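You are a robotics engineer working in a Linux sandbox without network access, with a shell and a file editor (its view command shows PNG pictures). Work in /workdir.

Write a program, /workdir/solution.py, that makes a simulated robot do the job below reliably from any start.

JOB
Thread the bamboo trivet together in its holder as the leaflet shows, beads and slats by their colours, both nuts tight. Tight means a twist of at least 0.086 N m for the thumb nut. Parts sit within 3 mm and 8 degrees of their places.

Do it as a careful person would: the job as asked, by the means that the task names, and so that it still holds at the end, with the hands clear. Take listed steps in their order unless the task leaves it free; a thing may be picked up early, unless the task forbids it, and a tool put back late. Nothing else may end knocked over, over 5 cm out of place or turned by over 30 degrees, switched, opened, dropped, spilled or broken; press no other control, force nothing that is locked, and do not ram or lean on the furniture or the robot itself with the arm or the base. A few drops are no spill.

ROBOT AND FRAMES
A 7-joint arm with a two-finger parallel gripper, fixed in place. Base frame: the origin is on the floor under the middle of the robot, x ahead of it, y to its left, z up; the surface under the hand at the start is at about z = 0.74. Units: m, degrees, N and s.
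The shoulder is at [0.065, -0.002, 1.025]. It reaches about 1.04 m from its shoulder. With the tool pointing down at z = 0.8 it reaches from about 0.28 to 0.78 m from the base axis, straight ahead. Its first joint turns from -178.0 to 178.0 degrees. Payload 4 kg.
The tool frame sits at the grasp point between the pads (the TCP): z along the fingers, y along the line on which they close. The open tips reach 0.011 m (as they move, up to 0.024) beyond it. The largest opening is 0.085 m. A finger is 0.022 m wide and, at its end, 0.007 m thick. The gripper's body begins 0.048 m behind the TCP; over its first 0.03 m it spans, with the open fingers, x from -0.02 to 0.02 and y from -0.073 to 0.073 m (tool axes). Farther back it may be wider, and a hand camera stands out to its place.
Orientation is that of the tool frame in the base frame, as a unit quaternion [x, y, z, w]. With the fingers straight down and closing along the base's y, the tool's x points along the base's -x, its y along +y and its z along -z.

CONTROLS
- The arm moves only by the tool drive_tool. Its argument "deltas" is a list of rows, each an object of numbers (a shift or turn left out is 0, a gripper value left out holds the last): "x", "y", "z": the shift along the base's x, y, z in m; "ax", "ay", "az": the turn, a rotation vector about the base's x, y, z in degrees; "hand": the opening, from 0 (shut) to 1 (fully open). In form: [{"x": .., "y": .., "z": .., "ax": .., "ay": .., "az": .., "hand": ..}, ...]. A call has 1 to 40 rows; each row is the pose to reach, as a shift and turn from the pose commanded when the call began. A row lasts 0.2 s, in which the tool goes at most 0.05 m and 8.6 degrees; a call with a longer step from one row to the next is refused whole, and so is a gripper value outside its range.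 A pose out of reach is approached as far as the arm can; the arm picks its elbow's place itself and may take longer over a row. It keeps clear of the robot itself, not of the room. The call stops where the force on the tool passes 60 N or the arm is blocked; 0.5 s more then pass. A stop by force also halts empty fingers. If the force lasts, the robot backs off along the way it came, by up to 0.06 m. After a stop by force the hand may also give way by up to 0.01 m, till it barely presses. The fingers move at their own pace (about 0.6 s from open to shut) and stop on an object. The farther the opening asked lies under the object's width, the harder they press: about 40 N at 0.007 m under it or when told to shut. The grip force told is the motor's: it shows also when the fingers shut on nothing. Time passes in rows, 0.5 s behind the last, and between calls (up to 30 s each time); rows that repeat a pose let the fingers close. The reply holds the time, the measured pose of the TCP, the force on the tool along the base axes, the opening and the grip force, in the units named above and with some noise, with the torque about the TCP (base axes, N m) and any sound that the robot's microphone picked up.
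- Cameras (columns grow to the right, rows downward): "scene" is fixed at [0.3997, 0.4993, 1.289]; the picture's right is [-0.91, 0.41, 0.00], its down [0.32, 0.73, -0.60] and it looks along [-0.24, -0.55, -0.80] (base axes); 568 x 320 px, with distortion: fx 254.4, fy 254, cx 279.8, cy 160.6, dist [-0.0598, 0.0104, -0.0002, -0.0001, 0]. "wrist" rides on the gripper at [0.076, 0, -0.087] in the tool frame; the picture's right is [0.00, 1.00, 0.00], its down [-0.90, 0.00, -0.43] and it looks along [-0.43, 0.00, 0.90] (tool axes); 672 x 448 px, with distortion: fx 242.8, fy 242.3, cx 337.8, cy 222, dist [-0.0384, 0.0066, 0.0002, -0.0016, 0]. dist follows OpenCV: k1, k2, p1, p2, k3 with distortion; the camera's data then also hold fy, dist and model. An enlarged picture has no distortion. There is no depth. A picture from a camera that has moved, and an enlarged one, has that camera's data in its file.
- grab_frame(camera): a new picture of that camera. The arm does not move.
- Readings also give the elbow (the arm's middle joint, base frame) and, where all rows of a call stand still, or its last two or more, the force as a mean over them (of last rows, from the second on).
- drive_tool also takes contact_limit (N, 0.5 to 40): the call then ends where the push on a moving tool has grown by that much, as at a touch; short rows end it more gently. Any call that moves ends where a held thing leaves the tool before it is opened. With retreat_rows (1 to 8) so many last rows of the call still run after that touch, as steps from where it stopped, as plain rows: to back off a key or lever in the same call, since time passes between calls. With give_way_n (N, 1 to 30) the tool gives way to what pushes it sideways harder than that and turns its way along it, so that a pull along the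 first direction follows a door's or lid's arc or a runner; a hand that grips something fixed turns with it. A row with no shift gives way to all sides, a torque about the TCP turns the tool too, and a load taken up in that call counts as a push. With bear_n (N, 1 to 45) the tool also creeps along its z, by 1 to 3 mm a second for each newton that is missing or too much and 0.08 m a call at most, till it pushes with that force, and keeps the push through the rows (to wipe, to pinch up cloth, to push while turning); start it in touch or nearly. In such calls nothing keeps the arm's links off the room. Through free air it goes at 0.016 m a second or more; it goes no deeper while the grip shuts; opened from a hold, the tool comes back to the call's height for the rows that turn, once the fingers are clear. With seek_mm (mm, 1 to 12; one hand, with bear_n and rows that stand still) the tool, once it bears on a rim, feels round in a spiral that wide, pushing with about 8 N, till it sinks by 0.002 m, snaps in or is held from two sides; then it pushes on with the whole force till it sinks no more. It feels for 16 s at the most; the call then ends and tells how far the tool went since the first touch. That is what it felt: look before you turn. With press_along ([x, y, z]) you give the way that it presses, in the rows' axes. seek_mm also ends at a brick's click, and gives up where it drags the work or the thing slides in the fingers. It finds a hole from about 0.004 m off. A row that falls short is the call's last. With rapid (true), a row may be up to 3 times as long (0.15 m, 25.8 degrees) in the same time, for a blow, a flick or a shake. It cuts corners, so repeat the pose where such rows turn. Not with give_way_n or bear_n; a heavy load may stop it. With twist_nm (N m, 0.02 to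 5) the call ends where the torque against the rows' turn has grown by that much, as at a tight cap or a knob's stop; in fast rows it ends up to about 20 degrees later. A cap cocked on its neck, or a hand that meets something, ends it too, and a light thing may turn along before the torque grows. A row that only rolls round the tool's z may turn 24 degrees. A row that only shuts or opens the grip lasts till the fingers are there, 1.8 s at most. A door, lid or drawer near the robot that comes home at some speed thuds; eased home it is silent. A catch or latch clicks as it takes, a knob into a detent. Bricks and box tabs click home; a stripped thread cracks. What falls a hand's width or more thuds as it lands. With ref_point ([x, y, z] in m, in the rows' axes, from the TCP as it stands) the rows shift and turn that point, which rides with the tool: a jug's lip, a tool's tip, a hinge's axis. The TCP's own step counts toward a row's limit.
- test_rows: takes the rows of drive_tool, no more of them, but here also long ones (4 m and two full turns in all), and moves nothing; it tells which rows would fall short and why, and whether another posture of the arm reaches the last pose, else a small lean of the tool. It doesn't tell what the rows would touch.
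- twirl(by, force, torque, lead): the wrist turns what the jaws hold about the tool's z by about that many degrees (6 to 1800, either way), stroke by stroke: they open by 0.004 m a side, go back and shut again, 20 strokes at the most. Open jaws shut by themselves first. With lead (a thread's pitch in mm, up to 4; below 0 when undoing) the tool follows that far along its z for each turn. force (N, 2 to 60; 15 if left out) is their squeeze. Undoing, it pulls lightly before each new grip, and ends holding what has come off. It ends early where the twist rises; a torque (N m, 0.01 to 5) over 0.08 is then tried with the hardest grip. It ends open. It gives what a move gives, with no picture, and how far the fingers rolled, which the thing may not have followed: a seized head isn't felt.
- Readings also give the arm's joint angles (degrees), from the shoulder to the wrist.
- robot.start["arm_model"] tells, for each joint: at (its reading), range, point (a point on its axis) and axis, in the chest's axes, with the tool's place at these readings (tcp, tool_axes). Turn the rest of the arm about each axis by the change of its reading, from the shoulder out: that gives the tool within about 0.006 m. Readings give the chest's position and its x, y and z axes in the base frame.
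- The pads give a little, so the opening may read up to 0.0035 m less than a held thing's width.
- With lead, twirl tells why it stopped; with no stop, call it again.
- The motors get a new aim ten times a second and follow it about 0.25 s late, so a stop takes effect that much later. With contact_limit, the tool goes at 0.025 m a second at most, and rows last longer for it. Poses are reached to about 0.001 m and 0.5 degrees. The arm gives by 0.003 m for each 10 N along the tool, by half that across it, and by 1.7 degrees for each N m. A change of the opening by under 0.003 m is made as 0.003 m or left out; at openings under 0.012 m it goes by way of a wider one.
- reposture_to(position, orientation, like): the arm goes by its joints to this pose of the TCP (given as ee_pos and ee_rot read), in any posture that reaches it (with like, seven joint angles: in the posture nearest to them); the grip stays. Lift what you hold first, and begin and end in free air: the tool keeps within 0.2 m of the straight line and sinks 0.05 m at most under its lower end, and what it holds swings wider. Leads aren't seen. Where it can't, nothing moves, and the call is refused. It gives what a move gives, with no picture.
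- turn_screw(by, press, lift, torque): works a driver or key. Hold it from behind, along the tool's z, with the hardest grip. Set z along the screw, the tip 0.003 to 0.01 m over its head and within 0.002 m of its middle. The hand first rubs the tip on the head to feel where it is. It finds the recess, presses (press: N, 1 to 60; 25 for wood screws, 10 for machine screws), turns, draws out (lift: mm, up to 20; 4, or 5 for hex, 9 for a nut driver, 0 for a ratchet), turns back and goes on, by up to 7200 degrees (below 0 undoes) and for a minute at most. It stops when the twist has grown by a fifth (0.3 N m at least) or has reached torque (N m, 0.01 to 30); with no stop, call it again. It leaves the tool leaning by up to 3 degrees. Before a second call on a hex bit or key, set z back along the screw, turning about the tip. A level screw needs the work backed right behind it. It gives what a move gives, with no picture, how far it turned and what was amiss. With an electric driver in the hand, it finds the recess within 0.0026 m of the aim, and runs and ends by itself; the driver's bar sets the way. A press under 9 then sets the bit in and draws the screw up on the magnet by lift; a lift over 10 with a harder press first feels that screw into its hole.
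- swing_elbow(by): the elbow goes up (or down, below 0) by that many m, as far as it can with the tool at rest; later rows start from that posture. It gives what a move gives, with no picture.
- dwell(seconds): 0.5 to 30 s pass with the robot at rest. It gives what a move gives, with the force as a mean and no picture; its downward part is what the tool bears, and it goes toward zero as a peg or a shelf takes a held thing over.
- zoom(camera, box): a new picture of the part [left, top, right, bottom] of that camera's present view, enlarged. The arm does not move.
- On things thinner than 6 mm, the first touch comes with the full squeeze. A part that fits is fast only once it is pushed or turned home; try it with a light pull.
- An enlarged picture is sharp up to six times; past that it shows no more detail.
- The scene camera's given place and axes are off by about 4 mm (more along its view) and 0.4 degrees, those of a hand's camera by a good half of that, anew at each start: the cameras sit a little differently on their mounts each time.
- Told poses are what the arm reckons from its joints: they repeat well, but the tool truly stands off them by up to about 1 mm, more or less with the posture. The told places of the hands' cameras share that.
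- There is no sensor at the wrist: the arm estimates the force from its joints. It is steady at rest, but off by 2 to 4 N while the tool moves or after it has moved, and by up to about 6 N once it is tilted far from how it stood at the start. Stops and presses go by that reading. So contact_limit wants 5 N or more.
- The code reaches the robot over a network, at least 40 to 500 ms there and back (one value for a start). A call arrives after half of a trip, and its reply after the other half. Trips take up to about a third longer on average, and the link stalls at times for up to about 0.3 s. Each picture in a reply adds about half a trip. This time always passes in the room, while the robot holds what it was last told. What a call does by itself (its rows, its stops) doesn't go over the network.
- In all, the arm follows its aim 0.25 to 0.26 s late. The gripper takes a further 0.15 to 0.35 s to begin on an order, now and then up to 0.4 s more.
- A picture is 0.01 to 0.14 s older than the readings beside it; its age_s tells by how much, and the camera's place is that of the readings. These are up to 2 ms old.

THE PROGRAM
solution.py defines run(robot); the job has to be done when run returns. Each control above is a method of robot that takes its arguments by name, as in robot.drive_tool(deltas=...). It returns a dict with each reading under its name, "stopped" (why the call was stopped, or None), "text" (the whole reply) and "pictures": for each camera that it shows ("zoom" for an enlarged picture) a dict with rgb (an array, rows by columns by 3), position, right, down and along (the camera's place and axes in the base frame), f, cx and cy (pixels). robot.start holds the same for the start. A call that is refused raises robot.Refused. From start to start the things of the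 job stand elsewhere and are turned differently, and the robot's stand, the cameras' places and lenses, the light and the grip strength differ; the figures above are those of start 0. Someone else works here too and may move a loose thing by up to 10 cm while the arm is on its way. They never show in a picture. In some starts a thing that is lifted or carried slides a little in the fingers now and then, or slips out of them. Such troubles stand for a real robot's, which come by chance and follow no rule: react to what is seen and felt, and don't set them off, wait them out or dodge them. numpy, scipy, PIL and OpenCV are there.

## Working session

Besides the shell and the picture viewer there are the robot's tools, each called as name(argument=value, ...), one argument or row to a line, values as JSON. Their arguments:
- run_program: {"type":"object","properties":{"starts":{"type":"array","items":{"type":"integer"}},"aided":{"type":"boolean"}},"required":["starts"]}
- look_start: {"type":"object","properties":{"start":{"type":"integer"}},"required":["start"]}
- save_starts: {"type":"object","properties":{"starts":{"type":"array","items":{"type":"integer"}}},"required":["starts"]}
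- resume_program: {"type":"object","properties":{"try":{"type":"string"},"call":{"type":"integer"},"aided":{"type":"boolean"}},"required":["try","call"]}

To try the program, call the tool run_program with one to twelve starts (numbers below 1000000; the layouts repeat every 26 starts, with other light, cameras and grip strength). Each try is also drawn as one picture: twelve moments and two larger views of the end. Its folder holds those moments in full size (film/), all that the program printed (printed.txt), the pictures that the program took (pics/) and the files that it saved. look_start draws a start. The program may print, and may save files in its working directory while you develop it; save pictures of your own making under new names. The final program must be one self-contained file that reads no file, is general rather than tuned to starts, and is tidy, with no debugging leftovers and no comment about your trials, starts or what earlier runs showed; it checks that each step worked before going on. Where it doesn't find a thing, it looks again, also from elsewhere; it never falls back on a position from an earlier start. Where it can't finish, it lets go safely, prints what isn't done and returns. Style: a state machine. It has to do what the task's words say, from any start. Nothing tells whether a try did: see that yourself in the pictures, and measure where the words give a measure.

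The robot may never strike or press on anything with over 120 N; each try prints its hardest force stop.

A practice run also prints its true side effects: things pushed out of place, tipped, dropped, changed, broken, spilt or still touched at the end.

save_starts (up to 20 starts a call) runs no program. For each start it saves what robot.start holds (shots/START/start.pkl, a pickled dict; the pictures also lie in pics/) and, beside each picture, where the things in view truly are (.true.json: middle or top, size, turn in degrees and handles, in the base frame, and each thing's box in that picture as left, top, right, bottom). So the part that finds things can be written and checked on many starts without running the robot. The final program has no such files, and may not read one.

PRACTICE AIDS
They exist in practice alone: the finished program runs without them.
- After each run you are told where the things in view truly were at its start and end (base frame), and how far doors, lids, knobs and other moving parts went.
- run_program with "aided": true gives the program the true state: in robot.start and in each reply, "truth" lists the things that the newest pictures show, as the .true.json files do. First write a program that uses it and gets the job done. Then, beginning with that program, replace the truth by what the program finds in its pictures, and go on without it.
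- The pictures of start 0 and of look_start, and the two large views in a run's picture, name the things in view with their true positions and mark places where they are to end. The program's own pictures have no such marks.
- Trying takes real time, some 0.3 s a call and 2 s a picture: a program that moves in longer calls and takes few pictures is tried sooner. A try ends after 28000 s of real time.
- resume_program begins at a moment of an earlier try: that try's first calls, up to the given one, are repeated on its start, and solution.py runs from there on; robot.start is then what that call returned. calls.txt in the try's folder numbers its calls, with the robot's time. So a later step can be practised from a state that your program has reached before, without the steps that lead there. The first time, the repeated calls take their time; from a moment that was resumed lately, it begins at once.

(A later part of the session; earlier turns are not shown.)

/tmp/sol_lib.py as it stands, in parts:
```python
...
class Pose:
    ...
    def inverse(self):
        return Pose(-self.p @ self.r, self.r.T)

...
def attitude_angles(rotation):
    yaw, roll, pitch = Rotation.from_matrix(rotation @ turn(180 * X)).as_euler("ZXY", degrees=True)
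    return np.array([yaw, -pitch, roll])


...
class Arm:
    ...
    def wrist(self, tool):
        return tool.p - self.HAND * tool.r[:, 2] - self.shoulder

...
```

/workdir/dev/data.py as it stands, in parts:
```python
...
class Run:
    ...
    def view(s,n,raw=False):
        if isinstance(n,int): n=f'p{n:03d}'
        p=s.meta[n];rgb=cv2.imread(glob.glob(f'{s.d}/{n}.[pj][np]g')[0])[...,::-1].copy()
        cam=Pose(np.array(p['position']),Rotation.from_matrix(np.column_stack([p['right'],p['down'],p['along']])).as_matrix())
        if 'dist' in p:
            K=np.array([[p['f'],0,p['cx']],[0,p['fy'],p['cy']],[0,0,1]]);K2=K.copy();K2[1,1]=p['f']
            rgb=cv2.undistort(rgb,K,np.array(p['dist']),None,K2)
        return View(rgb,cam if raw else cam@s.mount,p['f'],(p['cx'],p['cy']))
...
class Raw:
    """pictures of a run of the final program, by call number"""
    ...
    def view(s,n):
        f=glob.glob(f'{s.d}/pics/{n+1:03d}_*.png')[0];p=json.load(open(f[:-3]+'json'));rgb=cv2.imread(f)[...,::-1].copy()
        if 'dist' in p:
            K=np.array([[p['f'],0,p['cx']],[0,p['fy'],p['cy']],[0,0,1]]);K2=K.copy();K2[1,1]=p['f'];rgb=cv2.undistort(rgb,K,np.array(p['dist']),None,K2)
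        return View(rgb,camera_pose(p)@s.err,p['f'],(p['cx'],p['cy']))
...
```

View /workdir/dev/leaflets.png

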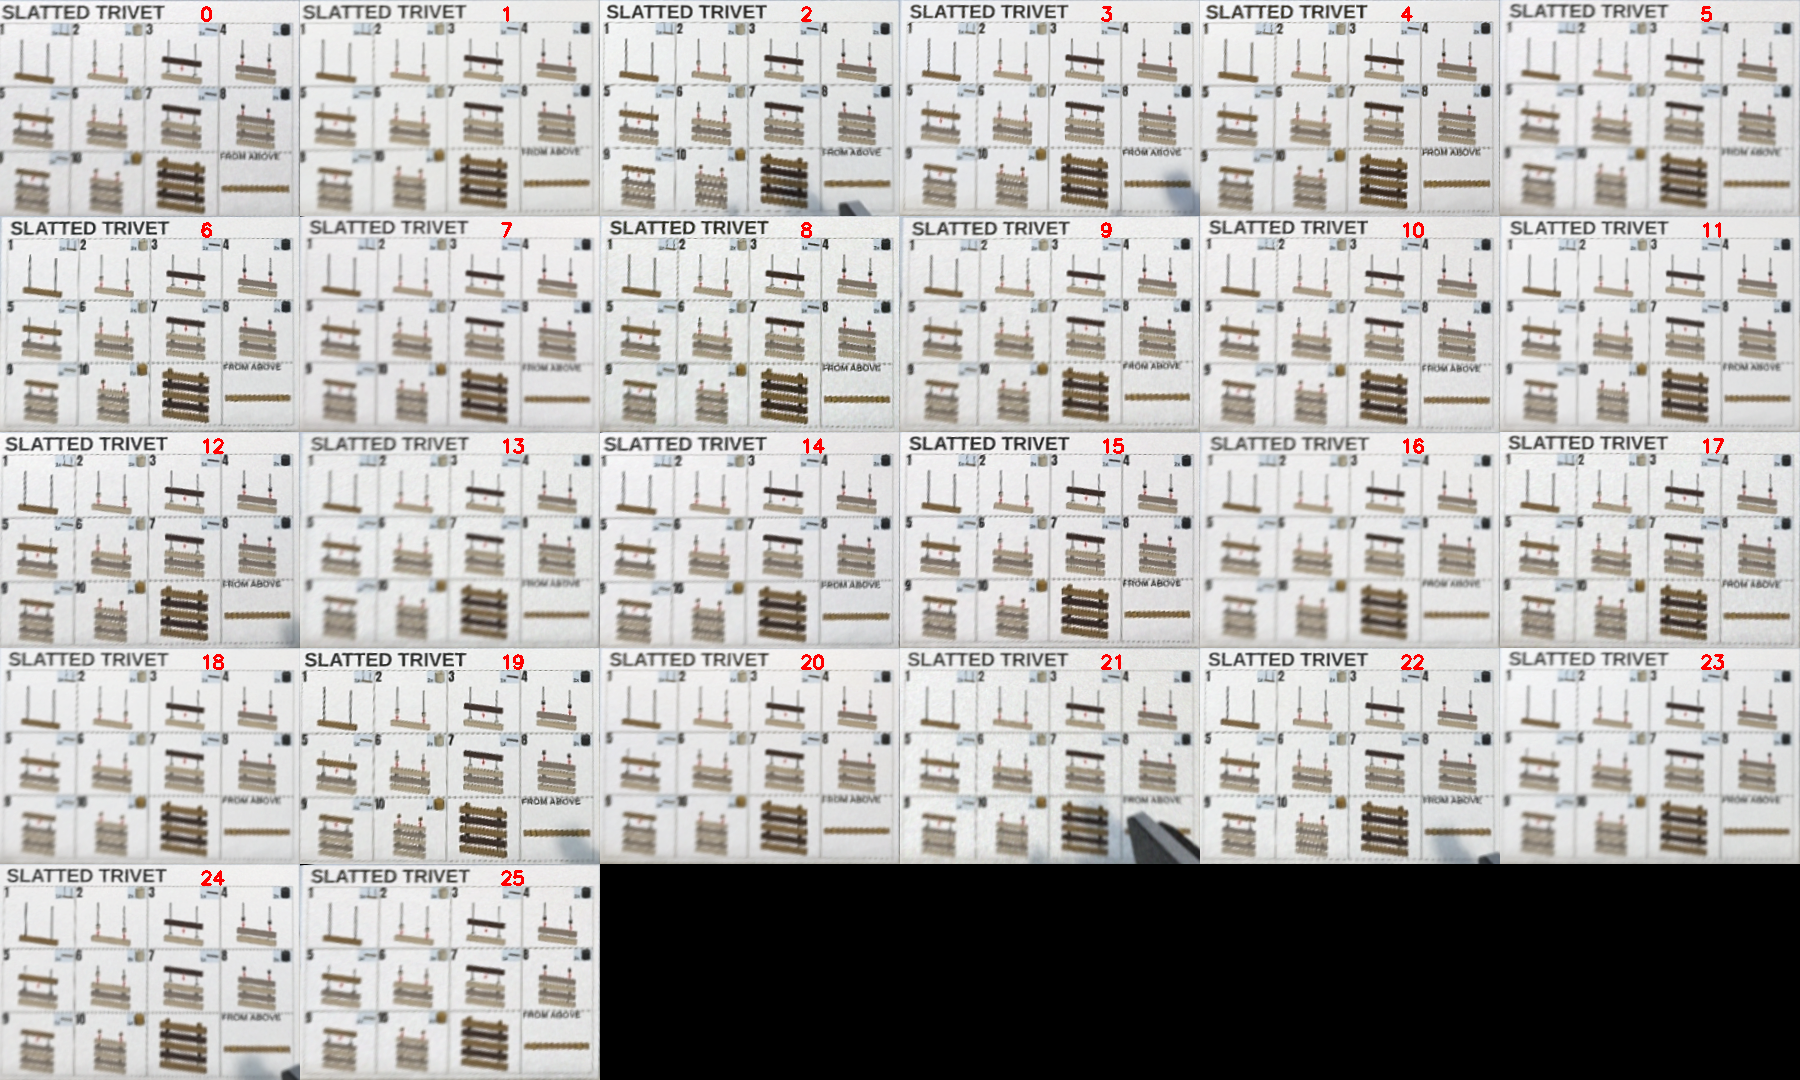

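View /workdir/dev/a.png

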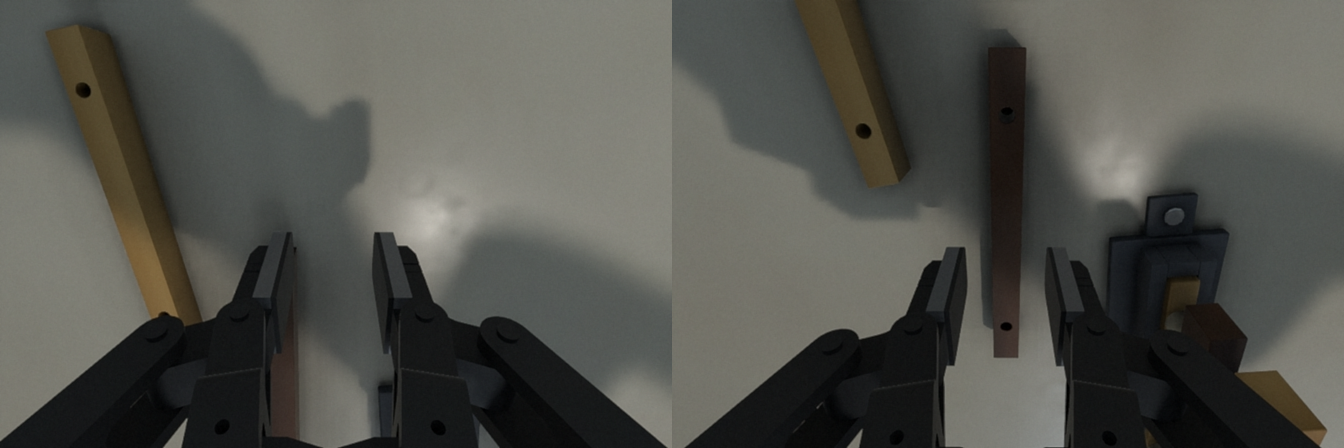

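run_program(
  starts=[2085,2086,2088,2089,2090,2091,2092,2093,2094,2095,2096,2097],
  aided=false,
)

```text
start 2085: the program ran to its end; ended at 1096 s after 409 calls; force stops 0; side effects: none; picture: runs/033_start2085/film.png
truly, at the start (base frame, m): cream bead middle [0.652, 0.103, 0.747], turned 122.0 degrees; cream bead middle [0.737, 0.17, 0.755], turned -6.0 degrees; dark slat middle [0.594, -0.424, 0.75], turned 171.0 degrees; black bead middle [0.606, 0.291, 0.747], turned 130.0 degrees; black bead middle [0.646, 0.173, 0.755], turned 9.0 degrees; pale slat middle [0.372, -0.399, 0.75], turned -92.0 degrees; cream bead middle [0.599, 0.341, 0.747], turned 61.0 degrees; cream bead middle [0.685, 0.18, 0.755], turned 0.0 degrees; dark slat middle [0.732, -0.205, 0.75], turned 78.0 degrees; black bead middle [0.595, 0.23, 0.755], turned 0.0 degrees; black bead middle [0.502, 0.056, 0.747], turned 99.0 degrees; pale slat middle [0.754, -0.383, 0.75], turned 93.0 degrees; thumb nut middle [0.415, 0.129, 0.746], turned 79.0 degrees; thumb nut middle [0.461, 0.083, 0.746], turned -102.0 degrees
truly, at the end (base frame, m): cream bead middle [0.59, -0.229, 0.841], turned -2.0 degrees; dark slat middle [0.589, -0.174, 0.79], turned 90.0 degrees; black bead middle [0.59, -0.229, 0.807], turned 105.0 degrees; black bead middle [0.59, -0.23, 0.875], turned 22.0 degrees; pale slat middle [0.59, -0.174, 0.824], turned -90.0 degrees; cream bead middle [0.59, -0.12, 0.841], turned 24.0 degrees; dark slat middle [0.59, -0.175, 0.858], turned 90.0 degrees; black bead middle [0.59, -0.12, 0.875], turned -23.0 degrees; black bead middle [0.59, -0.119, 0.807], turned 120.0 degrees; pale slat middle [0.59, -0.175, 0.892], turned 90.0 degrees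; thumb nut middle [0.59, -0.23, 0.908], turned 43.0 degrees; thumb nut middle [0.59, -0.12, 0.908], turned -126.0 degrees; trivet frame middle [0.59, -0.175, 0.827], turned -90.0 degrees
The trivet is threaded and both nuts are tight.

start 2086: the program ran to its end; ended at 1582 s after 667 calls; force stops 0; side effects: none; picture: runs/033_start2086/film.png
truly, at the start (base frame, m): cream bead middle [0.723, 0.146, 0.755], turned 52.0 degrees; cream bead middle [0.813, -0.033, 0.747], turned 83.0 degrees; dark slat middle [0.707, -0.544, 0.75], turned -97.0 degrees; black bead middle [0.601, 0.199, 0.755], turned 107.0 degrees; pale slat middle [0.589, -0.488, 0.75], turned 82.0 degrees; cream bead middle [0.695, 0.188, 0.755], turned -53.0 degrees; cream bead middle [0.669, 0.101, 0.755], turned 112.0 degrees; dark slat middle [0.712, -0.309, 0.75], turned 175.0 degrees; black bead middle [0.567, 0.149, 0.755], turned -5.0 degrees; black bead middle [0.596, -0.099, 0.747], turned -25.0 degrees; pale slat middle [0.874, -0.463, 0.75], turned -20.0 degrees; thumb nut middle [0.425, -0.003, 0.746], turned 9.0 degrees; bead board middle [0.621, 0.144, 0.747], turned -92.0 degrees
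truly, at the end (base frame, m): cream bead middle [0.59, -0.22, 0.841], turned 85.0 degrees; dark slat middle [0.589, -0.274, 0.79], turned -90.0 degrees; black bead middle [0.59, -0.22, 0.875], turned 91.0 degrees; black bead middle [0.589, -0.22, 0.807], turned -93.0 degrees; pale slat middle [0.59, -0.275, 0.824], turned 90.0 degrees; cream bead middle [0.59, -0.329, 0.841], turned -68.0 degrees; dark slat middle [0.59, -0.274, 0.858], turned 90.0 degrees; black bead middle [0.59, -0.329, 0.875], turned -23.0 degrees; black bead middle [0.59, -0.329, 0.807], turned -20.0 degrees; pale slat middle [0.59, -0.275, 0.892], turned 90.0 degrees; thumb nut middle [0.59, -0.33, 0.908], turned -2.0 degrees; thumb nut middle [0.59, -0.22, 0.908], turned -15.0 degrees; trivet frame middle [0.59, -0.275, 0.827], turned -90.0 degrees
park: stopped in row 10: the held thing left the tool; the commanded pose is now the measured one
park: stopped in row 8: the held thing left the tool; the commanded pose is now the measured one
take: stopped in row 4: the held thing left the tool; the commanded pose is now the measured one
take: stopped in row 4: the held thing left the tool; the commanded pose is now the measured one
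The trivet is threaded and both nuts are tight.

start 2088: the program ran to its end; ended at 1151 s after 464 calls; force stops 0; side effects: none; picture: runs/033_start2088/film.png
truly, at the start (base frame, m): cream bead middle [0.648, 0.299, 0.747], turned 104.0 degrees; dark slat middle [0.436, -0.34, 0.75], turned -72.0 degrees; black bead middle [0.696, 0.237, 0.747], turned -8.0 degrees; black bead middle [0.574, 0.019, 0.747], turned 56.0 degrees; pale slat middle [0.508, -0.532, 0.75], turned 49.0 degrees; cream bead middle [0.603, 0.275, 0.747], turned -58.0 degrees; cream bead middle [0.694, -0.054, 0.747], turned -54.0 degrees; dark slat middle [0.643, -0.278, 0.75], turned -106.0 degrees; black bead middle [0.648, 0.235, 0.747], turned 53.0 degrees; black bead middle [0.545, 0.13, 0.755], turned 0.0 degrees; pale slat middle [0.784, -0.431, 0.75], turned 35.0 degrees; thumb nut middle [0.45, 0.07, 0.746], turned 113.0 degrees; thumb nut middle [0.504, 0.084, 0.747], turned -177.0 degrees; short divider middle [0.509, 0.615, 0.764], turned -90.0 degrees; short divider middle [0.545, 0.615, 0.764], turned -90.0 degrees; slotted block middle [0.545, 0.615, 0.748], turned -90.0 degrees
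truly, at the end (base frame, m): cream bead middle [0.541, -0.279, 0.773], turned 66.0 degrees; cream bead middle [0.54, -0.17, 0.841], turned 176.0 degrees; dark slat middle [0.541, -0.225, 0.858], turned -90.0 degrees; black bead middle [0.541, -0.28, 0.875], turned -21.0 degrees; black bead middle [0.54, -0.28, 0.807], turned 55.0 degrees; pale slat middle [0.541, -0.224, 0.824], turned 90.0 degrees; cream bead middle [0.541, -0.279, 0.841], turned -50.0 degrees; dark slat middle [0.54, -0.224, 0.79], turned -90.0 degrees; black bead middle [0.54, -0.17, 0.807], turned 22.0 degrees; black bead middle [0.541, -0.17, 0.875], turned -20.0 degrees; pale slat middle [0.541, -0.225, 0.892], turned -90.0 degrees; thumb nut middle [0.54, -0.28, 0.908], turned 64.0 degrees; thumb nut middle [0.54, -0.17, 0.908], turned -5.0 degrees; trivet frame middle [0.54, -0.225, 0.827], turned -90.0 degrees
approach: no thumb nut shows where one was seen
The trivet is threaded and both nuts are tight.

start 2089: the program ran to its end; ended at 1160 s after 420 calls; force stops 0; side effects: none; picture: runs/033_start2089/film.png
truly, at the start (base frame, m): cream bead middle [0.715, 0.125, 0.747], turned -68.0 degrees; cream bead middle [0.613, 0.011, 0.747], turned 37.0 degrees; dark slat middle [0.549, -0.409, 0.75], turned -82.0 degrees; black bead middle [0.59, 0.23, 0.755], turned 0.0 degrees; black bead middle [0.647, 0.09, 0.747], turned 55.0 degrees; pale slat middle [0.453, -0.397, 0.75], turned -89.0 degrees; cream bead middle [0.635, 0.23, 0.755], turned 0.0 degrees; cream bead middle [0.562, 0.11, 0.747], turned 155.0 degrees; dark slat middle [0.605, -0.387, 0.75], turned 85.0 degrees; black bead middle [0.48, 0.276, 0.747], turned 144.0 degrees; black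 bead middle [0.424, 0.008, 0.747], turned -152.0 degrees; pale slat middle [0.629, -0.184, 0.75], turned 116.0 degrees; thumb nut middle [0.5, 0.23, 0.754], turned 0.0 degrees; thumb nut middle [0.374, 0.117, 0.746], turned 18.0 degrees; bead board middle [0.59, 0.205, 0.747], turned -90.0 degrees
truly, at the end (base frame, m): cream bead middle [0.54, -0.12, 0.773], turned -68.0 degrees; cream bead middle [0.541, -0.121, 0.841], turned 33.0 degrees; dark slat middle [0.54, -0.174, 0.79], turned -90.0 degrees; black bead middle [0.54, -0.23, 0.875], turned -23.0 degrees; black bead middle [0.54, -0.12, 0.807], turned 47.0 degrees; pale slat middle [0.541, -0.176, 0.892], turned -90.0 degrees; cream bead middle [0.54, -0.23, 0.773], turned -23.0 degrees; cream bead middle [0.54, -0.23, 0.841], turned 144.0 degrees; dark slat middle [0.54, -0.176, 0.858], turned 90.0 degrees; black bead middle [0.541, -0.12, 0.875], turned 67.0 degrees; black bead middle [0.54, -0.23, 0.807], turned -95.0 degrees; pale slat middle [0.54, -0.174, 0.824], turned 90.0 degrees; thumb nut middle [0.54, -0.12, 0.908], turned -64.0 degrees; thumb nut middle [0.54, -0.23, 0.908], turned -40.0 degrees; trivet frame middle [0.54, -0.175, 0.827], turned -90.0 degrees
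approach: no dark slat shows where one was seen
The trivet is threaded and both nuts are tight.

start 2090: the program ran to its end; ended at 1322 s after 459 calls; force stops 0; side effects: none; picture: runs/033_start2090/film.png
truly, at the start (base frame, m): cream bead middle [0.657, 0.283, 0.747], turned -117.0 degrees; dark slat middle [0.627, -0.313, 0.75], turned -76.0 degrees; black bead middle [0.59, 0.23, 0.755], turned 0.0 degrees; black bead middle [0.49, -0.005, 0.747], turned 44.0 degrees; pale slat middle [0.432, -0.359, 0.75], turned -127.0 degrees; cream bead middle [0.635, 0.23, 0.755], turned 0.0 degrees; cream bead middle [0.617, 0.022, 0.747], turned -159.0 degrees; dark slat middle [0.674, -0.486, 0.75], turned -164.0 degrees; black bead middle [0.446, 0.174, 0.747], turned 176.0 degrees; black bead middle [0.541, 0.077, 0.747], turned -65.0 degrees; pale slat middle [0.804, -0.314, 0.75], turned -153.0 degrees; thumb nut middle [0.445, 0.289, 0.746], turned -169.0 degrees; thumb nut middle [0.43, 0.089, 0.746], turned -56.0 degrees; bead board middle [0.59, 0.205, 0.747], turned -90.0 degrees
truly, at the end (base frame, m): cream bead middle [0.54, -0.121, 0.841], turned -158.0 degrees; dark slat middle [0.54, -0.175, 0.79], turned -90.0 degrees; black bead middle [0.54, -0.121, 0.875], turned -23.0 degrees; black bead middle [0.539, -0.23, 0.875], turned 81.0 degrees; pale slat middle [0.54, -0.175, 0.824], turned -90.0 degrees; cream bead middle [0.54, -0.121, 0.773], turned -23.0 degrees; cream bead middle [0.539, -0.23, 0.841], turned -161.0 degrees; dark slat middle [0.54, -0.176, 0.858], turned 90.0 degrees; black bead middle [0.539, -0.23, 0.807], turned -163.0 degrees; black bead middle [0.54, -0.121, 0.807], turned -67.0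 degrees; pale slat middle [0.54, -0.176, 0.892], turned 89.0 degrees; thumb nut middle [0.54, -0.12, 0.908], turned 139.0 degrees; thumb nut middle [0.54, -0.23, 0.908], turned -83.0 degrees; trivet frame middle [0.54, -0.175, 0.827], turned -90.0 degrees
approach: no dark slat shows where one was seen
The trivet is threaded and both nuts are tight.

start 2091: the program ran to its end; ended at 1146 s after 456 calls; force stops 0; side effects: none; picture: runs/033_start2091/film.png
truly, at the start (base frame, m): cream bead middle [0.711, 0.219, 0.747], turned 159.0 degrees; dark slat middle [0.595, -0.51, 0.75], turned -90.0 degrees; black bead middle [0.641, 0.189, 0.746], turned -178.0 degrees; pale slat middle [0.408, -0.414, 0.75], turned -24.0 degrees; cream bead middle [0.68, 0.17, 0.755], turned 116.0 degrees; cream bead middle [0.704, 0.083, 0.755], turned -168.0 degrees; dark slat middle [0.642, -0.545, 0.75], turned 83.0 degrees; black bead middle [0.582, 0.115, 0.755], turned -39.0 degrees; black bead middle [0.578, 0.077, 0.755], turned -45.0 degrees; pale slat middle [0.785, -0.507, 0.75], turned -61.0 degrees; thumb nut middle [0.562, 0.031, 0.746], turned -178.0 degrees; thumb nut middle [0.406, -0.077, 0.746], turned -172.0 degrees; bead board middle [0.644, 0.119, 0.747], turned -91.0 degrees
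truly, at the end (base frame, m): cream bead middle [0.59, -0.329, 0.841], turned 140.0 degrees; cream bead middle [0.591, -0.22, 0.841], turned 129.0 degrees; dark slat middle [0.59, -0.275, 0.858], turned -90.0 degrees; black bead middle [0.591, -0.22, 0.875], turned 80.0 degrees; black bead middle [0.59, -0.329, 0.807], turned 112.0 degrees; pale slat middle [0.59, -0.275, 0.824], turned -90.0 degrees; cream bead middle [0.59, -0.329, 0.773], turned 108.0 degrees; cream bead middle [0.59, -0.22, 0.773], turned -169.0 degrees; dark slat middle [0.591, -0.275, 0.79], turned 90.0 degrees; black bead middle [0.59, -0.33, 0.875], turned -55.0 degrees; black bead middle [0.59, -0.22, 0.807], turned -56.0 degrees; pale slat middle [0.591, -0.275, 0.892], turned -90.0 degrees; thumb nut middle [0.59, -0.22, 0.908], turned 143.0 degrees; thumb nut middle [0.59, -0.33, 0.908], turned 164.0 degrees; trivet frame middle [0.59, -0.275, 0.827], turned -90.0 degrees
The trivet is threaded and both nuts are tight.

start 2092: the program ran to its end; ended at 1578 s after 802 calls; force stops 0; side effects: none; picture: runs/033_start2092/film.png
truly, at the start (base frame, m): cream bead middle [0.7, 0.155, 0.747], turned 160.0 degrees; cream bead middle [0.602, 0.147, 0.755], turned 110.0 degrees; dark slat middle [0.54, -0.46, 0.75], turned -82.0 degrees; black bead middle [0.518, 0.095, 0.747], turned 164.0 degrees; black bead middle [0.494, 0.183, 0.755], turned -23.0 degrees; pale slat middle [0.35, -0.258, 0.75], turned 128.0 degrees; cream bead middle [0.56, 0.189, 0.755], turned 10.0 degrees; cream bead middle [0.68, 0.076, 0.747], turned 18.0 degrees; dark slat middle [0.489, -0.446, 0.75], turned -82.0 degrees; black bead middle [0.483, 0.272, 0.755], turned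 121.0 degrees; black bead middle [0.453, 0.178, 0.755], turned 148.0 degrees; pale slat middle [0.638, -0.399, 0.75], turned 81.0 degrees; thumb nut middle [0.414, 0.313, 0.747], turned 21.0 degrees; thumb nut middle [0.375, 0.192, 0.747], turned 140.0 degrees; trivet frame middle [0.54, -0.225, 0.827], turned -90.0 degrees
truly, at the end (base frame, m): cream bead middle [0.54, -0.17, 0.841], turned 138.0 degrees; cream bead middle [0.54, -0.28, 0.773], turned 98.0 degrees; dark slat middle [0.54, -0.225, 0.79], turned -90.0 degrees; black bead middle [0.54, -0.171, 0.807], turned 146.0 degrees; black bead middle [0.541, -0.17, 0.875], turned -21.0 degrees; pale slat middle [0.54, -0.225, 0.824], turned 90.0 degrees; cream bead middle [0.54, -0.17, 0.773], turned -23.0 degrees; cream bead middle [0.54, -0.28, 0.841], turned 15.0 degrees; dark slat middle [0.54, -0.225, 0.858], turned -90.0 degrees; black bead middle [0.54, -0.28, 0.875], turned 87.0 degrees; black bead middle [0.54, -0.28, 0.807], turned 82.0 degrees; pale slat middle [0.541, -0.226, 0.892], turned 90.0 degrees; thumb nut middle [0.512, 0.032, 0.746], turned -40.0 degrees; thumb nut middle [0.54, -0.28, 0.908], turned 125.0 degrees; trivet frame middle [0.54, -0.225, 0.827], turned -90.0 degrees
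park: stopped in row 21: the held thing left the tool; the commanded pose is now the measured one
align: stopped in row 15: the held thing left the tool; the commanded pose is now the measured one
check: the thumb nut is not on the rods
approach: stopped in row 8: the arm was blocked (hand on something outside); the commanded pose is now the measured one
approach: stopped in row 8: the arm was blocked (hand on something outside); the commanded pose is now the measured one
approach: stopped in row 12: the arm was blocked (forearm on something outside); the commanded pose is now the measured one
approach: stopped in row 8: the arm was blocked (hand on something outside); the commanded pose is now the measured one
approach: stopped in row 12: the arm was blocked (forearm on something outside); the commanded pose is now the measured one
approach: stopped in row 8: the arm was blocked (hand on something outside); the commanded pose is now the measured one
approach: stopped in row 8: the arm was blocked (hand on something outside); the commanded pose is now the measured one
approach: stopped in row 8: the arm was blocked (hand on something outside); the commanded pose is now the measured one
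approach: stopped in row 12: the arm was blocked (forearm on something outside); the commanded pose is now the measured one
Not done: thumb nut.

start 2093: the program ran to its end; ended at 1097 s after 391 calls; force stops 0; side effects: none; picture: runs/033_start2093/film.png
truly, at the start (base frame, m): dark slat middle [0.557, -0.383, 0.75], turned -73.0 degrees; black bead middle [0.639, 0.213, 0.755], turned 163.0 degrees; black bead middle [0.593, 0.173, 0.755], turned -24.0 degrees; pale slat middle [0.47, -0.345, 0.75], turned -91.0 degrees; cream bead middle [0.694, 0.396, 0.747], turned 126.0 degrees; cream bead middle [0.633, 0.128, 0.755], turned -27.0 degrees; dark slat middle [0.622, -0.34, 0.75], turned 89.0 degrees; black bead middle [0.537, 0.263, 0.755], turned -168.0 degrees; black bead middle [0.536, 0.179, 0.755], turned -115.0 degrees; pale slat middle [0.751, -0.276, 0.75], turned 54.0 degrees; thumb nut middle [0.339, 0.216, 0.746], turned -53.0 degrees; thumb nut middle [0.496, 0.303, 0.746], turned 51.0 degrees; trivet frame middle [0.54, -0.125, 0.827], turned -90.0 degrees; bead board middle [0.604, 0.171, 0.747], turned -117.0 degrees
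truly, at the end (base frame, m): cream bead middle [0.54, -0.18, 0.841], turned 76.0 degrees; dark slat middle [0.54, -0.125, 0.79], turned -90.0 degrees; black bead middle [0.54, -0.071, 0.875], turned 145.0 degrees; black bead middle [0.54, -0.18, 0.807], turned -54.0 degrees; pale slat middle [0.54, -0.126, 0.824], turned -90.0 degrees; cream bead middle [0.54, -0.071, 0.841], turned 94.0 degrees; cream bead middle [0.54, -0.181, 0.773], turned -38.0 degrees; dark slat middle [0.54, -0.126, 0.858], turned 90.0 degrees; black bead middle [0.539, -0.071, 0.807], turned 157.0 degrees; black bead middle [0.54, -0.18, 0.875], turned -137.0 degrees; pale slat middle [0.54, -0.126, 0.892], turned -90.0 degrees; thumb nut middle [0.54, -0.07, 0.908], turned -113.0 degrees; thumb nut middle [0.54, -0.18, 0.908], turned 1.0 degrees; trivet frame middle [0.54, -0.125, 0.827], turned -90.0 degrees
The trivet is threaded and both nuts are tight.

start 2094: the program ran to its end; ended at 1056 s after 401 calls; force stops 0; side effects: none; picture: runs/033_start2094/film.png
truly, at the start (base frame, m): cream bead middle [0.705, 0.377, 0.747], turned 170.0 degrees; cream bead middle [0.713, 0.182, 0.746], turned 176.0 degrees; dark slat middle [0.543, -0.372, 0.75], turned -15.0 degrees; black bead middle [0.612, 0.309, 0.755], turned 113.0 degrees; black bead middle [0.64, 0.23, 0.755], turned 0.0 degrees; pale slat middle [0.457, -0.179, 0.75], turned -98.0 degrees; cream bead middle [0.649, 0.376, 0.747], turned 45.0 degrees; cream bead middle [0.69, 0.098, 0.747], turned 144.0 degrees; dark slat middle [0.775, -0.258, 0.75], turned -74.0 degrees; black bead middle [0.443, 0.328, 0.747], turned 99.0 degrees; black bead middle [0.578, 0.247, 0.755], turned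 170.0 degrees; pale slat middle [0.669, -0.17, 0.75], turned 64.0 degrees; thumb nut middle [0.361, 0.234, 0.746], turned -143.0 degrees; thumb nut middle [0.381, 0.17, 0.746], turned 89.0 degrees; bead board middle [0.64, 0.255, 0.747], turned -90.0 degrees
truly, at the end (base frame, m): cream bead middle [0.59, -0.179, 0.841], turned 142.0 degrees; cream bead middle [0.59, -0.07, 0.841], turned -112.0 degrees; dark slat middle [0.59, -0.124, 0.79], turned -90.0 degrees; black bead middle [0.59, -0.179, 0.875], turned 81.0 degrees; black bead middle [0.59, -0.07, 0.875], turned -23.0 degrees; pale slat middle [0.59, -0.125, 0.892], turned -90.0 degrees; cream bead middle [0.59, -0.07, 0.773], turned 22.0 degrees; dark slat middle [0.59, -0.125, 0.858], turned -90.0 degrees; black bead middle [0.59, -0.179, 0.807], turned 64.0 degrees; black bead middle [0.59, -0.07, 0.807], turned 150.0 degrees; pale slat middle [0.59, -0.124, 0.824], turned -90.0 degrees; thumb nut middle [0.59, -0.18, 0.908], turned 138.0 degrees; thumb nut middle [0.59, -0.07, 0.908], turned 23.0 degrees; trivet frame middle [0.59, -0.125, 0.827], turned -90.0 degrees
The trivet is threaded and both nuts are tight.

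start 2095: the program ran to its end; ended at 1095 s after 431 calls; force stops 0; side effects: none; picture: runs/033_start2095/film.png
truly, at the start (base frame, m): cream bead middle [0.647, 0.183, 0.755], turned -17.0 degrees; dark slat middle [0.556, -0.402, 0.75], turned -104.0 degrees; black bead middle [0.561, 0.209, 0.755], turned -17.0 degrees; black bead middle [0.523, 0.05, 0.747], turned -48.0 degrees; pale slat middle [0.382, -0.448, 0.75], turned 116.0 degrees; cream bead middle [0.604, 0.196, 0.755], turned -17.0 degrees; cream bead middle [0.572, -0.067, 0.747], turned 155.0 degrees; dark slat middle [0.608, -0.479, 0.75], turned -89.0 degrees; black bead middle [0.516, 0.238, 0.755], turned 106.0 degrees; black bead middle [0.49, 0.167, 0.755], turned -108.0 degrees; pale slat middle [0.709, -0.386, 0.75], turned 32.0 degrees; thumb nut middle [0.457, 0.254, 0.754], turned 89.0 degrees; thumb nut middle [0.463, 0.205, 0.754], turned 83.0 degrees; trivet frame middle [0.54, -0.225, 0.827], turned -90.0 degrees
truly, at the end (base frame, m): cream bead middle [0.541, -0.28, 0.773], turned -28.0 degrees; cream bead middle [0.541, -0.28, 0.841], turned -51.0 degrees; dark slat middle [0.541, -0.225, 0.79], turned -90.0 degrees; black bead middle [0.54, -0.17, 0.807], turned -36.0 degrees; black bead middle [0.54, -0.28, 0.807], turned -29.0 degrees; pale slat middle [0.54, -0.225, 0.824], turned 90.0 degrees; cream bead middle [0.54, -0.17, 0.773], turned -32.0 degrees; cream bead middle [0.54, -0.17, 0.841], turned 160.0 degrees; dark slat middle [0.54, -0.225, 0.858], turned -90.0 degrees; black bead middle [0.54, -0.28, 0.875], turned 68.0 degrees; black bead middle [0.54, -0.17, 0.875], turned -112.0 degrees; pale slat middle [0.54, -0.226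, 0.892], turned 90.0 degrees; thumb nut middle [0.54, -0.17, 0.908], turned 93.0 degrees; thumb nut middle [0.54, -0.28, 0.908], turned 35.0 degrees; trivet frame middle [0.54, -0.225, 0.827], turned -90.0 degrees
The trivet is threaded and both nuts are tight.

start 2096: the program ran to its end; ended at 1209 s after 415 calls; force stops 0; side effects: none; picture: runs/033_start2096/film.png
truly, at the start (base frame, m): cream bead middle [0.92, 0.151, 0.747], turned -153.0 degrees; cream bead middle [0.718, 0.201, 0.755], turned 155.0 degrees; dark slat middle [0.59, -0.363, 0.75], turned -87.0 degrees; black bead middle [0.64, 0.28, 0.755], turned 0.0 degrees; black bead middle [0.544, 0.146, 0.747], turned 103.0 degrees; pale slat middle [0.494, -0.101, 0.75], turned 110.0 degrees; cream bead middle [0.685, 0.28, 0.755], turned 0.0 degrees; cream bead middle [0.788, 0.048, 0.747], turned 159.0 degrees; dark slat middle [0.515, -0.347, 0.75], turned -62.0 degrees; black bead middle [0.595, 0.28, 0.755], turned 0.0 degrees; black bead middle [0.565, 0.037, 0.747], turned -74.0 degrees; pale slat middle [0.678, -0.439, 0.75], turned 118.0 degrees; thumb nut middle [0.494, 0.295, 0.746], turned 28.0 degrees; thumb nut middle [0.55, 0.23, 0.754], turned 0.0 degrees; bead board middle [0.64, 0.255, 0.747], turned -90.0 degrees
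truly, at the end (base frame, m): cream bead middle [0.59, -0.179, 0.773], turned 139.0 degrees; dark slat middle [0.591, -0.125, 0.858], turned -90.0 degrees; black bead middle [0.591, -0.069, 0.807], turned -23.0 degrees; black bead middle [0.591, -0.07, 0.875], turned 86.0 degrees; pale slat middle [0.591, -0.124, 0.824], turned 90.0 degrees; cream bead middle [0.591, -0.179, 0.841], turned -23.0 degrees; cream bead middle [0.591, -0.07, 0.841], turned 156.0 degrees; dark slat middle [0.59, -0.124, 0.79], turned -90.0 degrees; black bead middle [0.591, -0.18, 0.875], turned -23.0 degrees; black bead middle [0.59, -0.179, 0.807], turned -75.0 degrees; pale slat middle [0.591, -0.125, 0.892], turned 90.0 degrees; thumb nut middle [0.59, -0.07, 0.908], turned -45.0 degrees; thumb nut middle [0.59, -0.18, 0.908], turned -62.0 degrees; trivet frame middle [0.59, -0.125, 0.827], turned -90.0 degrees
approach: no pale slat shows where one was seen
The trivet is threaded and both nuts are tight.

start 2097: the program ran to its end; ended at 1284 s after 508 calls; force stops 0; side effects: none; picture: runs/033_start2097/film.png
truly, at the start (base frame, m): cream bead middle [0.769, 0.172, 0.746], turned -92.0 degrees; cream bead middle [0.79, -0.005, 0.747], turned -53.0 degrees; dark slat middle [0.546, -0.419, 0.75], turned -90.0 degrees; black bead middle [0.64, 0.18, 0.755], turned 0.0 degrees; black bead middle [0.648, 0.121, 0.755], turned -92.0 degrees; pale slat middle [0.37, -0.409, 0.75], turned -159.0 degrees; cream bead middle [0.659, 0.281, 0.747], turned -102.0 degrees; cream bead middle [0.752, 0.135, 0.755], turned -159.0 degrees; dark slat middle [0.635, -0.442, 0.75], turned -96.0 degrees; black bead middle [0.481, 0.214, 0.747], turned 25.0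 degrees; black bead middle [0.615, 0.126, 0.755], turned -143.0 degrees; pale slat middle [0.739, -0.333, 0.75], turned -74.0 degrees; thumb nut middle [0.653, 0.235, 0.746], turned -58.0 degrees; thumb nut middle [0.457, -0.011, 0.746], turned -153.0 degrees; bead board middle [0.64, 0.155, 0.747], turned -90.0 degrees; trivet frame middle [0.59, -0.225, 0.827], turned -90.0 degrees
truly, at the end (base frame, m): cream bead middle [0.59, -0.17, 0.841], turned -67.0 degrees; cream bead middle [0.59, -0.279, 0.841], turned -55.0 degrees; dark slat middle [0.59, -0.225, 0.79], turned -90.0 degrees; black bead middle [0.59, -0.169, 0.807], turned -20.0 degrees; black bead middle [0.59, -0.28, 0.875], turned -106.0 degrees; pale slat middle [0.59, -0.224, 0.824], turned 90.0 degrees; cream bead middle [0.59, -0.17, 0.773], turned -125.0 degrees; cream bead middle [0.591, -0.279, 0.773], turned -164.0 degrees; dark slat middle [0.59, -0.224, 0.858], turned -90.0 degrees; black bead middle [0.59, -0.17, 0.875], turned 21.0 degrees; black bead middle [0.591, -0.279, 0.807], turned -156.0 degrees; pale slat middle [0.59, -0.225, 0.892], turned -90.0 degrees; thumb nut middle [0.59, -0.17, 0.908], turned -114.0 degrees; thumb nut middle [0.59, -0.28, 0.908], turned -157.0 degrees; trivet frame middle [0.59, -0.225, 0.827], turned -90.0 degrees
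thread: the dark slat met the rod's tip
The trivet is threaded and both nuts are tight.
```

```bash
cd /workdir; ls runs/033_start2092/film; awk '{printf "%s:%s:%s ", $1,$2,substr($4,1,4)}' runs/033_start2092/calls.txt | tr ' ' '\n' | sed -n '440,640p' | tr '\n' ' '; grep -v -E "^[0-9]+ [0-9.]+ s [a-z_]+$" runs/033_start2092/calls.txt | head -20
```

```text
00_0s.png
01_58s.png
02_98s.png
03_173s.png
04_246s.png
05_348s.png
06_485s.png
07_669s.png
08_975s.png
09_1214s.png
10_1422s.png
11_1578s.png
440:952.4:dwel 441:954.3:driv 442:956.1:driv 443:957.6:driv 444:961.5:driv 445:961.6:grab 446:965.4:driv 447:965.4:zoom 448:965.5:zoom 449:965.6:zoom 450:965.8:zoom 451:968.2:driv 452:968.2:zoom 453:968.3:zoom 454:968.4:zoom 455:968.5:zoom 456:972.7:driv 457:972.8:zoom 458:972.9:zoom 459:973.0:zoom 460:973.1:zoom 461:975.3:driv 462:975.4:zoom 463:975.5:zoom 464:975.6:zoom 465:975.7:zoom 466:989.8:driv 467:990.8:driv 468:992.6:driv 469:992.6:zoom 470:995.6:driv 471:997.8:driv 472:999.8:driv 473:999.8:zoom 474:1002.4:driv 475:1004.2:driv 476:1005.9:driv 477:1007.3:driv 478:1008.3:driv 479:1012.5:driv 480:1013.5:driv 481:1016.2:driv 482:1017.8:driv 483:1019.1:driv 484:1020.9:driv 485:1024.7:driv 486:1026.1:driv 487:1026.2:zoom 488:1028.0:driv 489:1030.2:driv 490:1031.9:driv 491:1032.0:zoom 492:1034.2:driv 493:1036.0:driv 494:1037.5:driv 495:1038.9:driv 496:1042.5:driv 497:1044.1:dwel 498:1046.0:driv 499:1047.0:driv 500:1049.8:driv 501:1049.9:zoom 502:1053.9:driv 503:1054.0:zoom 504:1057.0:driv 505:1057.1:zoom 506:1058.8:dwel 507:1062.6:driv 508:1062.7:grab 509:1067.3:driv 510:1067.3:zoom 511:1067.4:zoom 512:1067.5:zoom 513:1067.7:zoom 514:1070.1:driv 515:1070.1:zoom 516:1070.2:zoom 517:1070.3:zoom 518:1070.5:zoom 519:1074.7:driv 520:1074.8:zoom 521:1074.9:zoom 522:1075.0:zoom 523:1075.1:zoom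 524:1077.5:driv 525:1077.5:zoom 526:1077.7:zoom 527:1077.8:zoom 528:1077.9:zoom 529:1090.4:driv 530:1092.2:driv 531:1092.3:zoom 532:1095.0:driv 533:1100.7:driv 534:1103.6:driv 535:1105.2:dwel 536:1106.7:driv 537:1109.9:repo 538:1117.4:driv 539:1117.5:grab 540:1127.2:repo 541:1129.8:driv 542:1129.9:zoom 543:1130.0:zoom 544:1130.1:zoom 545:1130.2:zoom 546:1132.6:driv 547:1132.7:zoom 548:1132.8:zoom 549:1132.9:zoom 550:1133.0:zoom 551:1137.2:driv 552:1137.3:zoom 553:1137.4:zoom 554:1137.5:zoom 555:1137.6:zoom 556:1140.0:driv 557:1140.1:zoom 558:1140.2:zoom 559:1140.3:zoom 560:1140.4:zoom 561:1152.6:driv 562:1154.4:driv 563:1154.4:zoom 564:1157.1:driv 565:1162.9:driv 566:1165.7:driv 567:1167.3:dwel 568:1168.8:driv 569:1171.7:repo 570:1176.7:driv 571:1176.7:grab 572:1182.9:repo 573:1186.0:driv 574:1186.0:zoom 575:1186.1:zoom 576:1186.2:zoom 577:1186.4:zoom 578:1190.3:repo 579:1192.6:driv 580:1192.7:zoom 581:1192.8:zoom 582:1192.9:zoom 583:1193.0:zoom 584:1197.3:driv 585:1197.4:zoom 586:1197.5:zoom 587:1197.6:zoom 588:1197.7:zoom 589:1200.1:driv 590:1200.2:zoom 591:1200.3:zoom 592:1200.4:zoom 593:1200.5:zoom 594:1212.7:driv 595:1214.5:driv 596:1214.5:zoom 597:1217.5:driv 598:1223.1:driv 599:1225.9:driv 600:1227.5:dwel 601:1228.6:driv 602:1229.6:repo 603:1235.8:driv 604:1239.8:driv 605:1239.9:grab 606:1243.6:repo 607:1246.3:driv 608:1246.4:zoom 609:1246.5:zoom 610:1246.6:zoom 611:1246.7:zoom 612:1249.2:driv 613:1249.2:zoom 614:1249.3:zoom 615:1249.5:zoom 616:1249.6:zoom 617:1253.9:driv 618:1254.0:zoom 619:1254.1:zoom 620:1254.2:zoom 621:1254.3:zoom 622:1256.7:driv 623:1256.8:zoom 624:1256.9:zoom 625:1257.0:zoom 626:1257.1:zoom 627:1271.2:driv 628:1273.0:driv 629:1273.1:zoom 630:1275.8:driv 631:1281.9:driv 632:1284.7:driv 633:1286.2:dwel 634:1287.8:driv 635:1289.2:repo 636:1295.3:driv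 637:1295.4:grab 638:1299.2:driv 639:1301.7:repo 640:1302.9:driv 
```

View /workdir/runs/033_start2092/film.png

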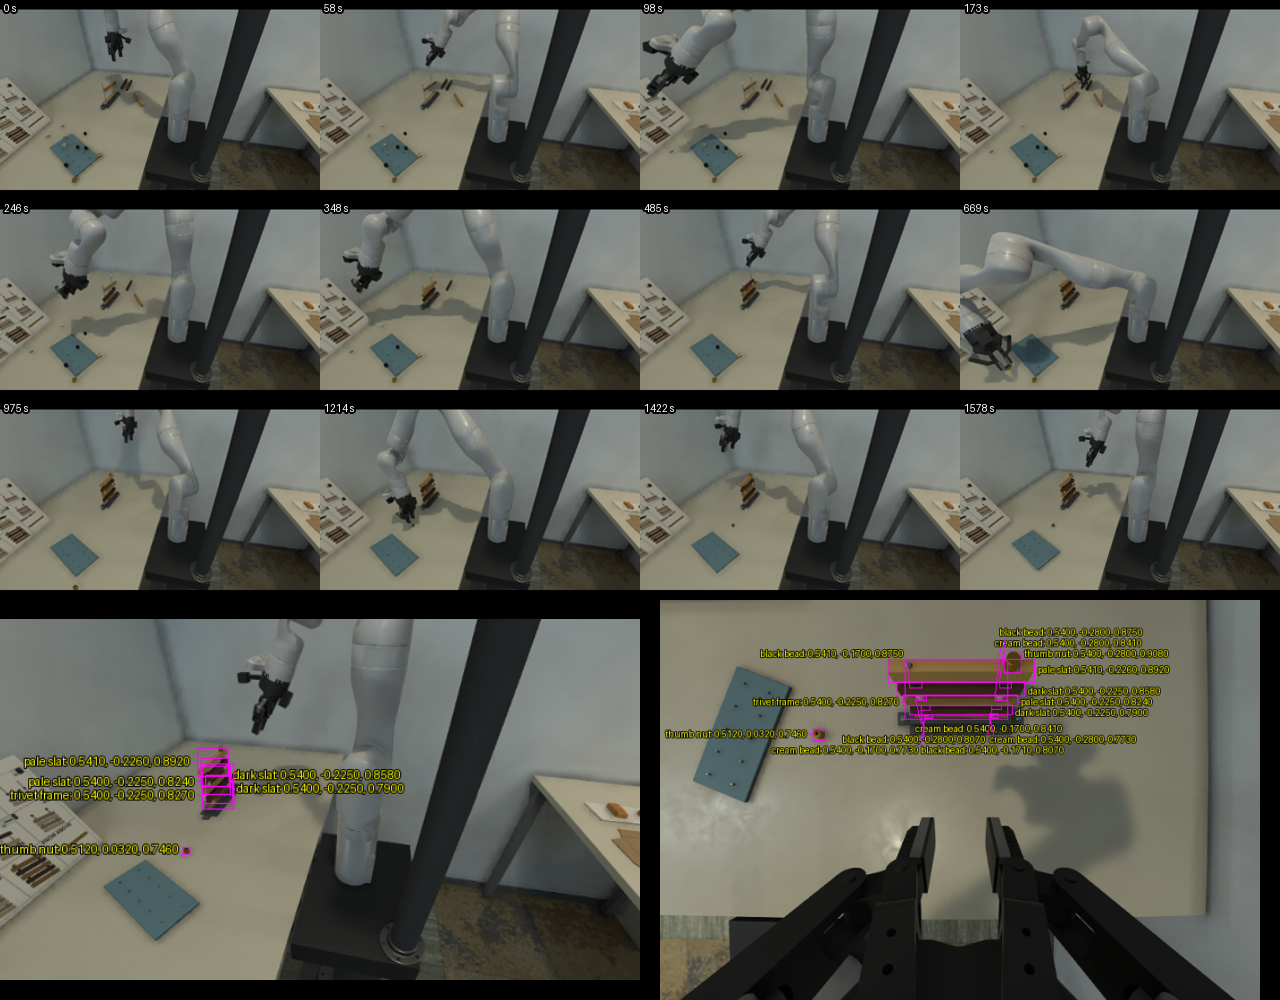

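save_starts(
  starts=[2092],
)

```text
shots/2092: start.pkl, pics/000_scene.true.json, pics/000_wrist.true.json
```

```bash
cd /workdir/dev; cat > t31.py <<'EOF'
from data import *
r=Raw('033_start2092')
for n in [z for z in r.zooms if z>=531 and z-1 not in r.zooms and z+1 not in r.zooms]:
    v=r.view(n);t=v.camera@r.arm.mount.inverse()
    print(n,t.p.round(3),attitude_angles(t.r).round(0),(r.arm.wrist(t)+r.arm.shoulder).round(3))
s=r.arm.robot.start['pictures']['scene'];print(s['position'],s['along'],r.arm.shoulder)
import pickle
for n in range(26):
    st=pickle.load(open(f'/workdir/shots/{n}/start.pkl','rb'));print(n,np.round(st['pictures']['scene']['position'],2),end='; ')
EOF
python3 t31.py; cp ../solution.py final_031.py
cat > ../solution.py <<'EOF'
def run(robot):
    s = robot.start
    print({k: s[k] for k in ("ee_pos", "ee_rot", "joint angles", "elbow", "wrist_force", "stopped") if k in s})
    robot.grab_frame(camera="scene")
    robot.grab_frame(camera="wrist")
EOF
```

```text
537 [0.5  0.23 0.89] [ 28. -20.   0.] [0.59 0.28 1.18]
542 [0.45 0.34 0.81] [41.  0.  0.] [0.45 0.33 1.11]
552 [ 0.39 -0.09  0.99] [15. 37. -0.] [ 0.21 -0.14  1.24]
554 [ 0.61 -0.04  1.02] [-38.   0.   0.] [ 0.61 -0.04  1.33]
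556 [ 0.36 -0.23  1.  ] [-36.  20.   0.] [ 0.28 -0.16  1.29]
583 [0.51 0.03 0.81] [4. 0. 0.] [0.51 0.03 1.11]
616 [0.51 0.03 0.81] [ 4.  0. -0.] [0.51 0.03 1.11]
650 [0.51 0.03 0.8 ] [4. 0. 0.] [0.51 0.03 1.11]
683 [0.51 0.03 0.81] [ 4.  0. -0.] [0.51 0.03 1.11]
717 [0.51 0.03 0.81] [ 4.  0. -0.] [0.51 0.03 1.11]
750 [0.51 0.03 0.81] [ 4. -0.  0.] [0.51 0.03 1.11]
783 [0.51 0.03 0.81] [4. 0. 0.] [0.51 0.03 1.11]
816 [0.51 0.03 0.81] [4. 0. 0.] [0.51 0.03 1.11]
849 [0.51 0.03 0.81] [ 4.  0. -0.] [0.51 0.03 1.11]
[0.05 0.5  1.29] [ 0.17 -0.81 -0.55] [0.06 0.   1.02]
0 [0.4  0.5  1.29]; 1 [0.05 0.5  1.29]; 2 [0.4  0.65 1.29]; 3 [0.4  0.65 1.29]; 4 [ 0.22 -0.5   1.45]; 5 [0.22 0.65 1.29]; 6 [0.05 0.65 1.45]; 7 [ 0.22 -0.5   1.45]; 8 [ 0.22 -0.5   1.29]; 9 [ 0.05 -0.5   1.45]; 10 [ 0.05 -0.5   1.29]; 11 [ 0.4  -0.5   1.45]; 12 [ 0.4  -0.5   1.45]; 13 [0.05 0.5  1.29]; 14 [0.22 0.5  1.29]; 15 [0.22 0.5  1.45]; 16 [0.05 0.5  1.45]; 17 [ 0.05 -0.5   1.29]; 18 [ 0.4  -0.5   1.29]; 19 [ 0.22 -0.5   1.29]; 20 [0.4  0.5  1.29]; 21 [0.22 0.65 1.29]; 22 [0.05 0.65 1.29]; 23 [0.05 0.65 1.29]; 24 [ 0.22 -0.5   1.29]; 25 [0.22 0.5  1.45]; 
```

resume_program(
  try="033_start2092",
  call=534,
)

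```text
start 2092: the program ran to its end; ended at 929 s after 2 calls; force stops 0; side effects: st base is still touched; picture: runs/035_start2092/film.png
truly, at the start (base frame, m): cream bead middle [0.7, 0.155, 0.747], turned 160.0 degrees; cream bead middle [0.602, 0.147, 0.755], turned 110.0 degrees; dark slat middle [0.54, -0.46, 0.75], turned -82.0 degrees; black bead middle [0.518, 0.095, 0.747], turned 164.0 degrees; black bead middle [0.494, 0.183, 0.755], turned -23.0 degrees; pale slat middle [0.35, -0.258, 0.75], turned 128.0 degrees; cream bead middle [0.56, 0.189, 0.755], turned 10.0 degrees; cream bead middle [0.68, 0.076, 0.747], turned 18.0 degrees; dark slat middle [0.489, -0.446, 0.75], turned -82.0 degrees; black bead middle [0.483, 0.272, 0.755], turned 121.0 degrees; black bead middle [0.453, 0.178, 0.755], turned 148.0 degrees; pale slat middle [0.638, -0.399, 0.75], turned 81.0 degrees; thumb nut middle [0.414, 0.313, 0.747], turned 21.0 degrees; thumb nut middle [0.375, 0.192, 0.747], turned 140.0 degrees; trivet frame middle [0.54, -0.225, 0.827], turned -90.0 degrees
truly, at the end (base frame, m): dark slat middle [0.543, -0.225, 0.791], turned -90.0 degrees; black bead middle [0.494, 0.183, 0.755], turned -23.0 degrees; pale slat middle [0.546, -0.225, 0.825], turned 90.0 degrees; dark slat middle [0.489, -0.446, 0.75], turned -82.0 degrees; black bead middle [0.483, 0.272, 0.755], turned 121.0 degrees; pale slat middle [0.548, -0.226, 0.859], turned 90.0 degrees; thumb nut middle [0.471, 0.33, 0.747], turned -111.0 degrees; thumb nut middle [0.5, 0.429, 0.746], turned -136.0 degrees; bead board middle [0.504, 0.206, 0.747], turned -113.0 degrees; trivet frame middle [0.545, -0.225, 0.829], turned -90.0 degrees
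{'ee_pos': [0.4257, 0.062, 1.0416], 'ee_rot': [-0.312, -0.449, -0.459, 0.701], 'joint angles': [-55.6, 87.5, -63.9, 88.9, -28.9, 91.9, 116.0], 'elbow': [0.29, -0.352, 1.0489], 'wrist_force': [-2.9, 1.8, 0.6], 'stopped': 'stopped in row 9: the arm was blocked (forearm on something outside); the commanded pose is now the measured one'}
```

```bash
cd /workdir; cp dev/final_031.py solution.py; ls runs | tail -2; ls runs/034*/pics
```

```text
033_start2097
035_start2092ls: cannot access 'runs/034*/pics': No such file or directory
```

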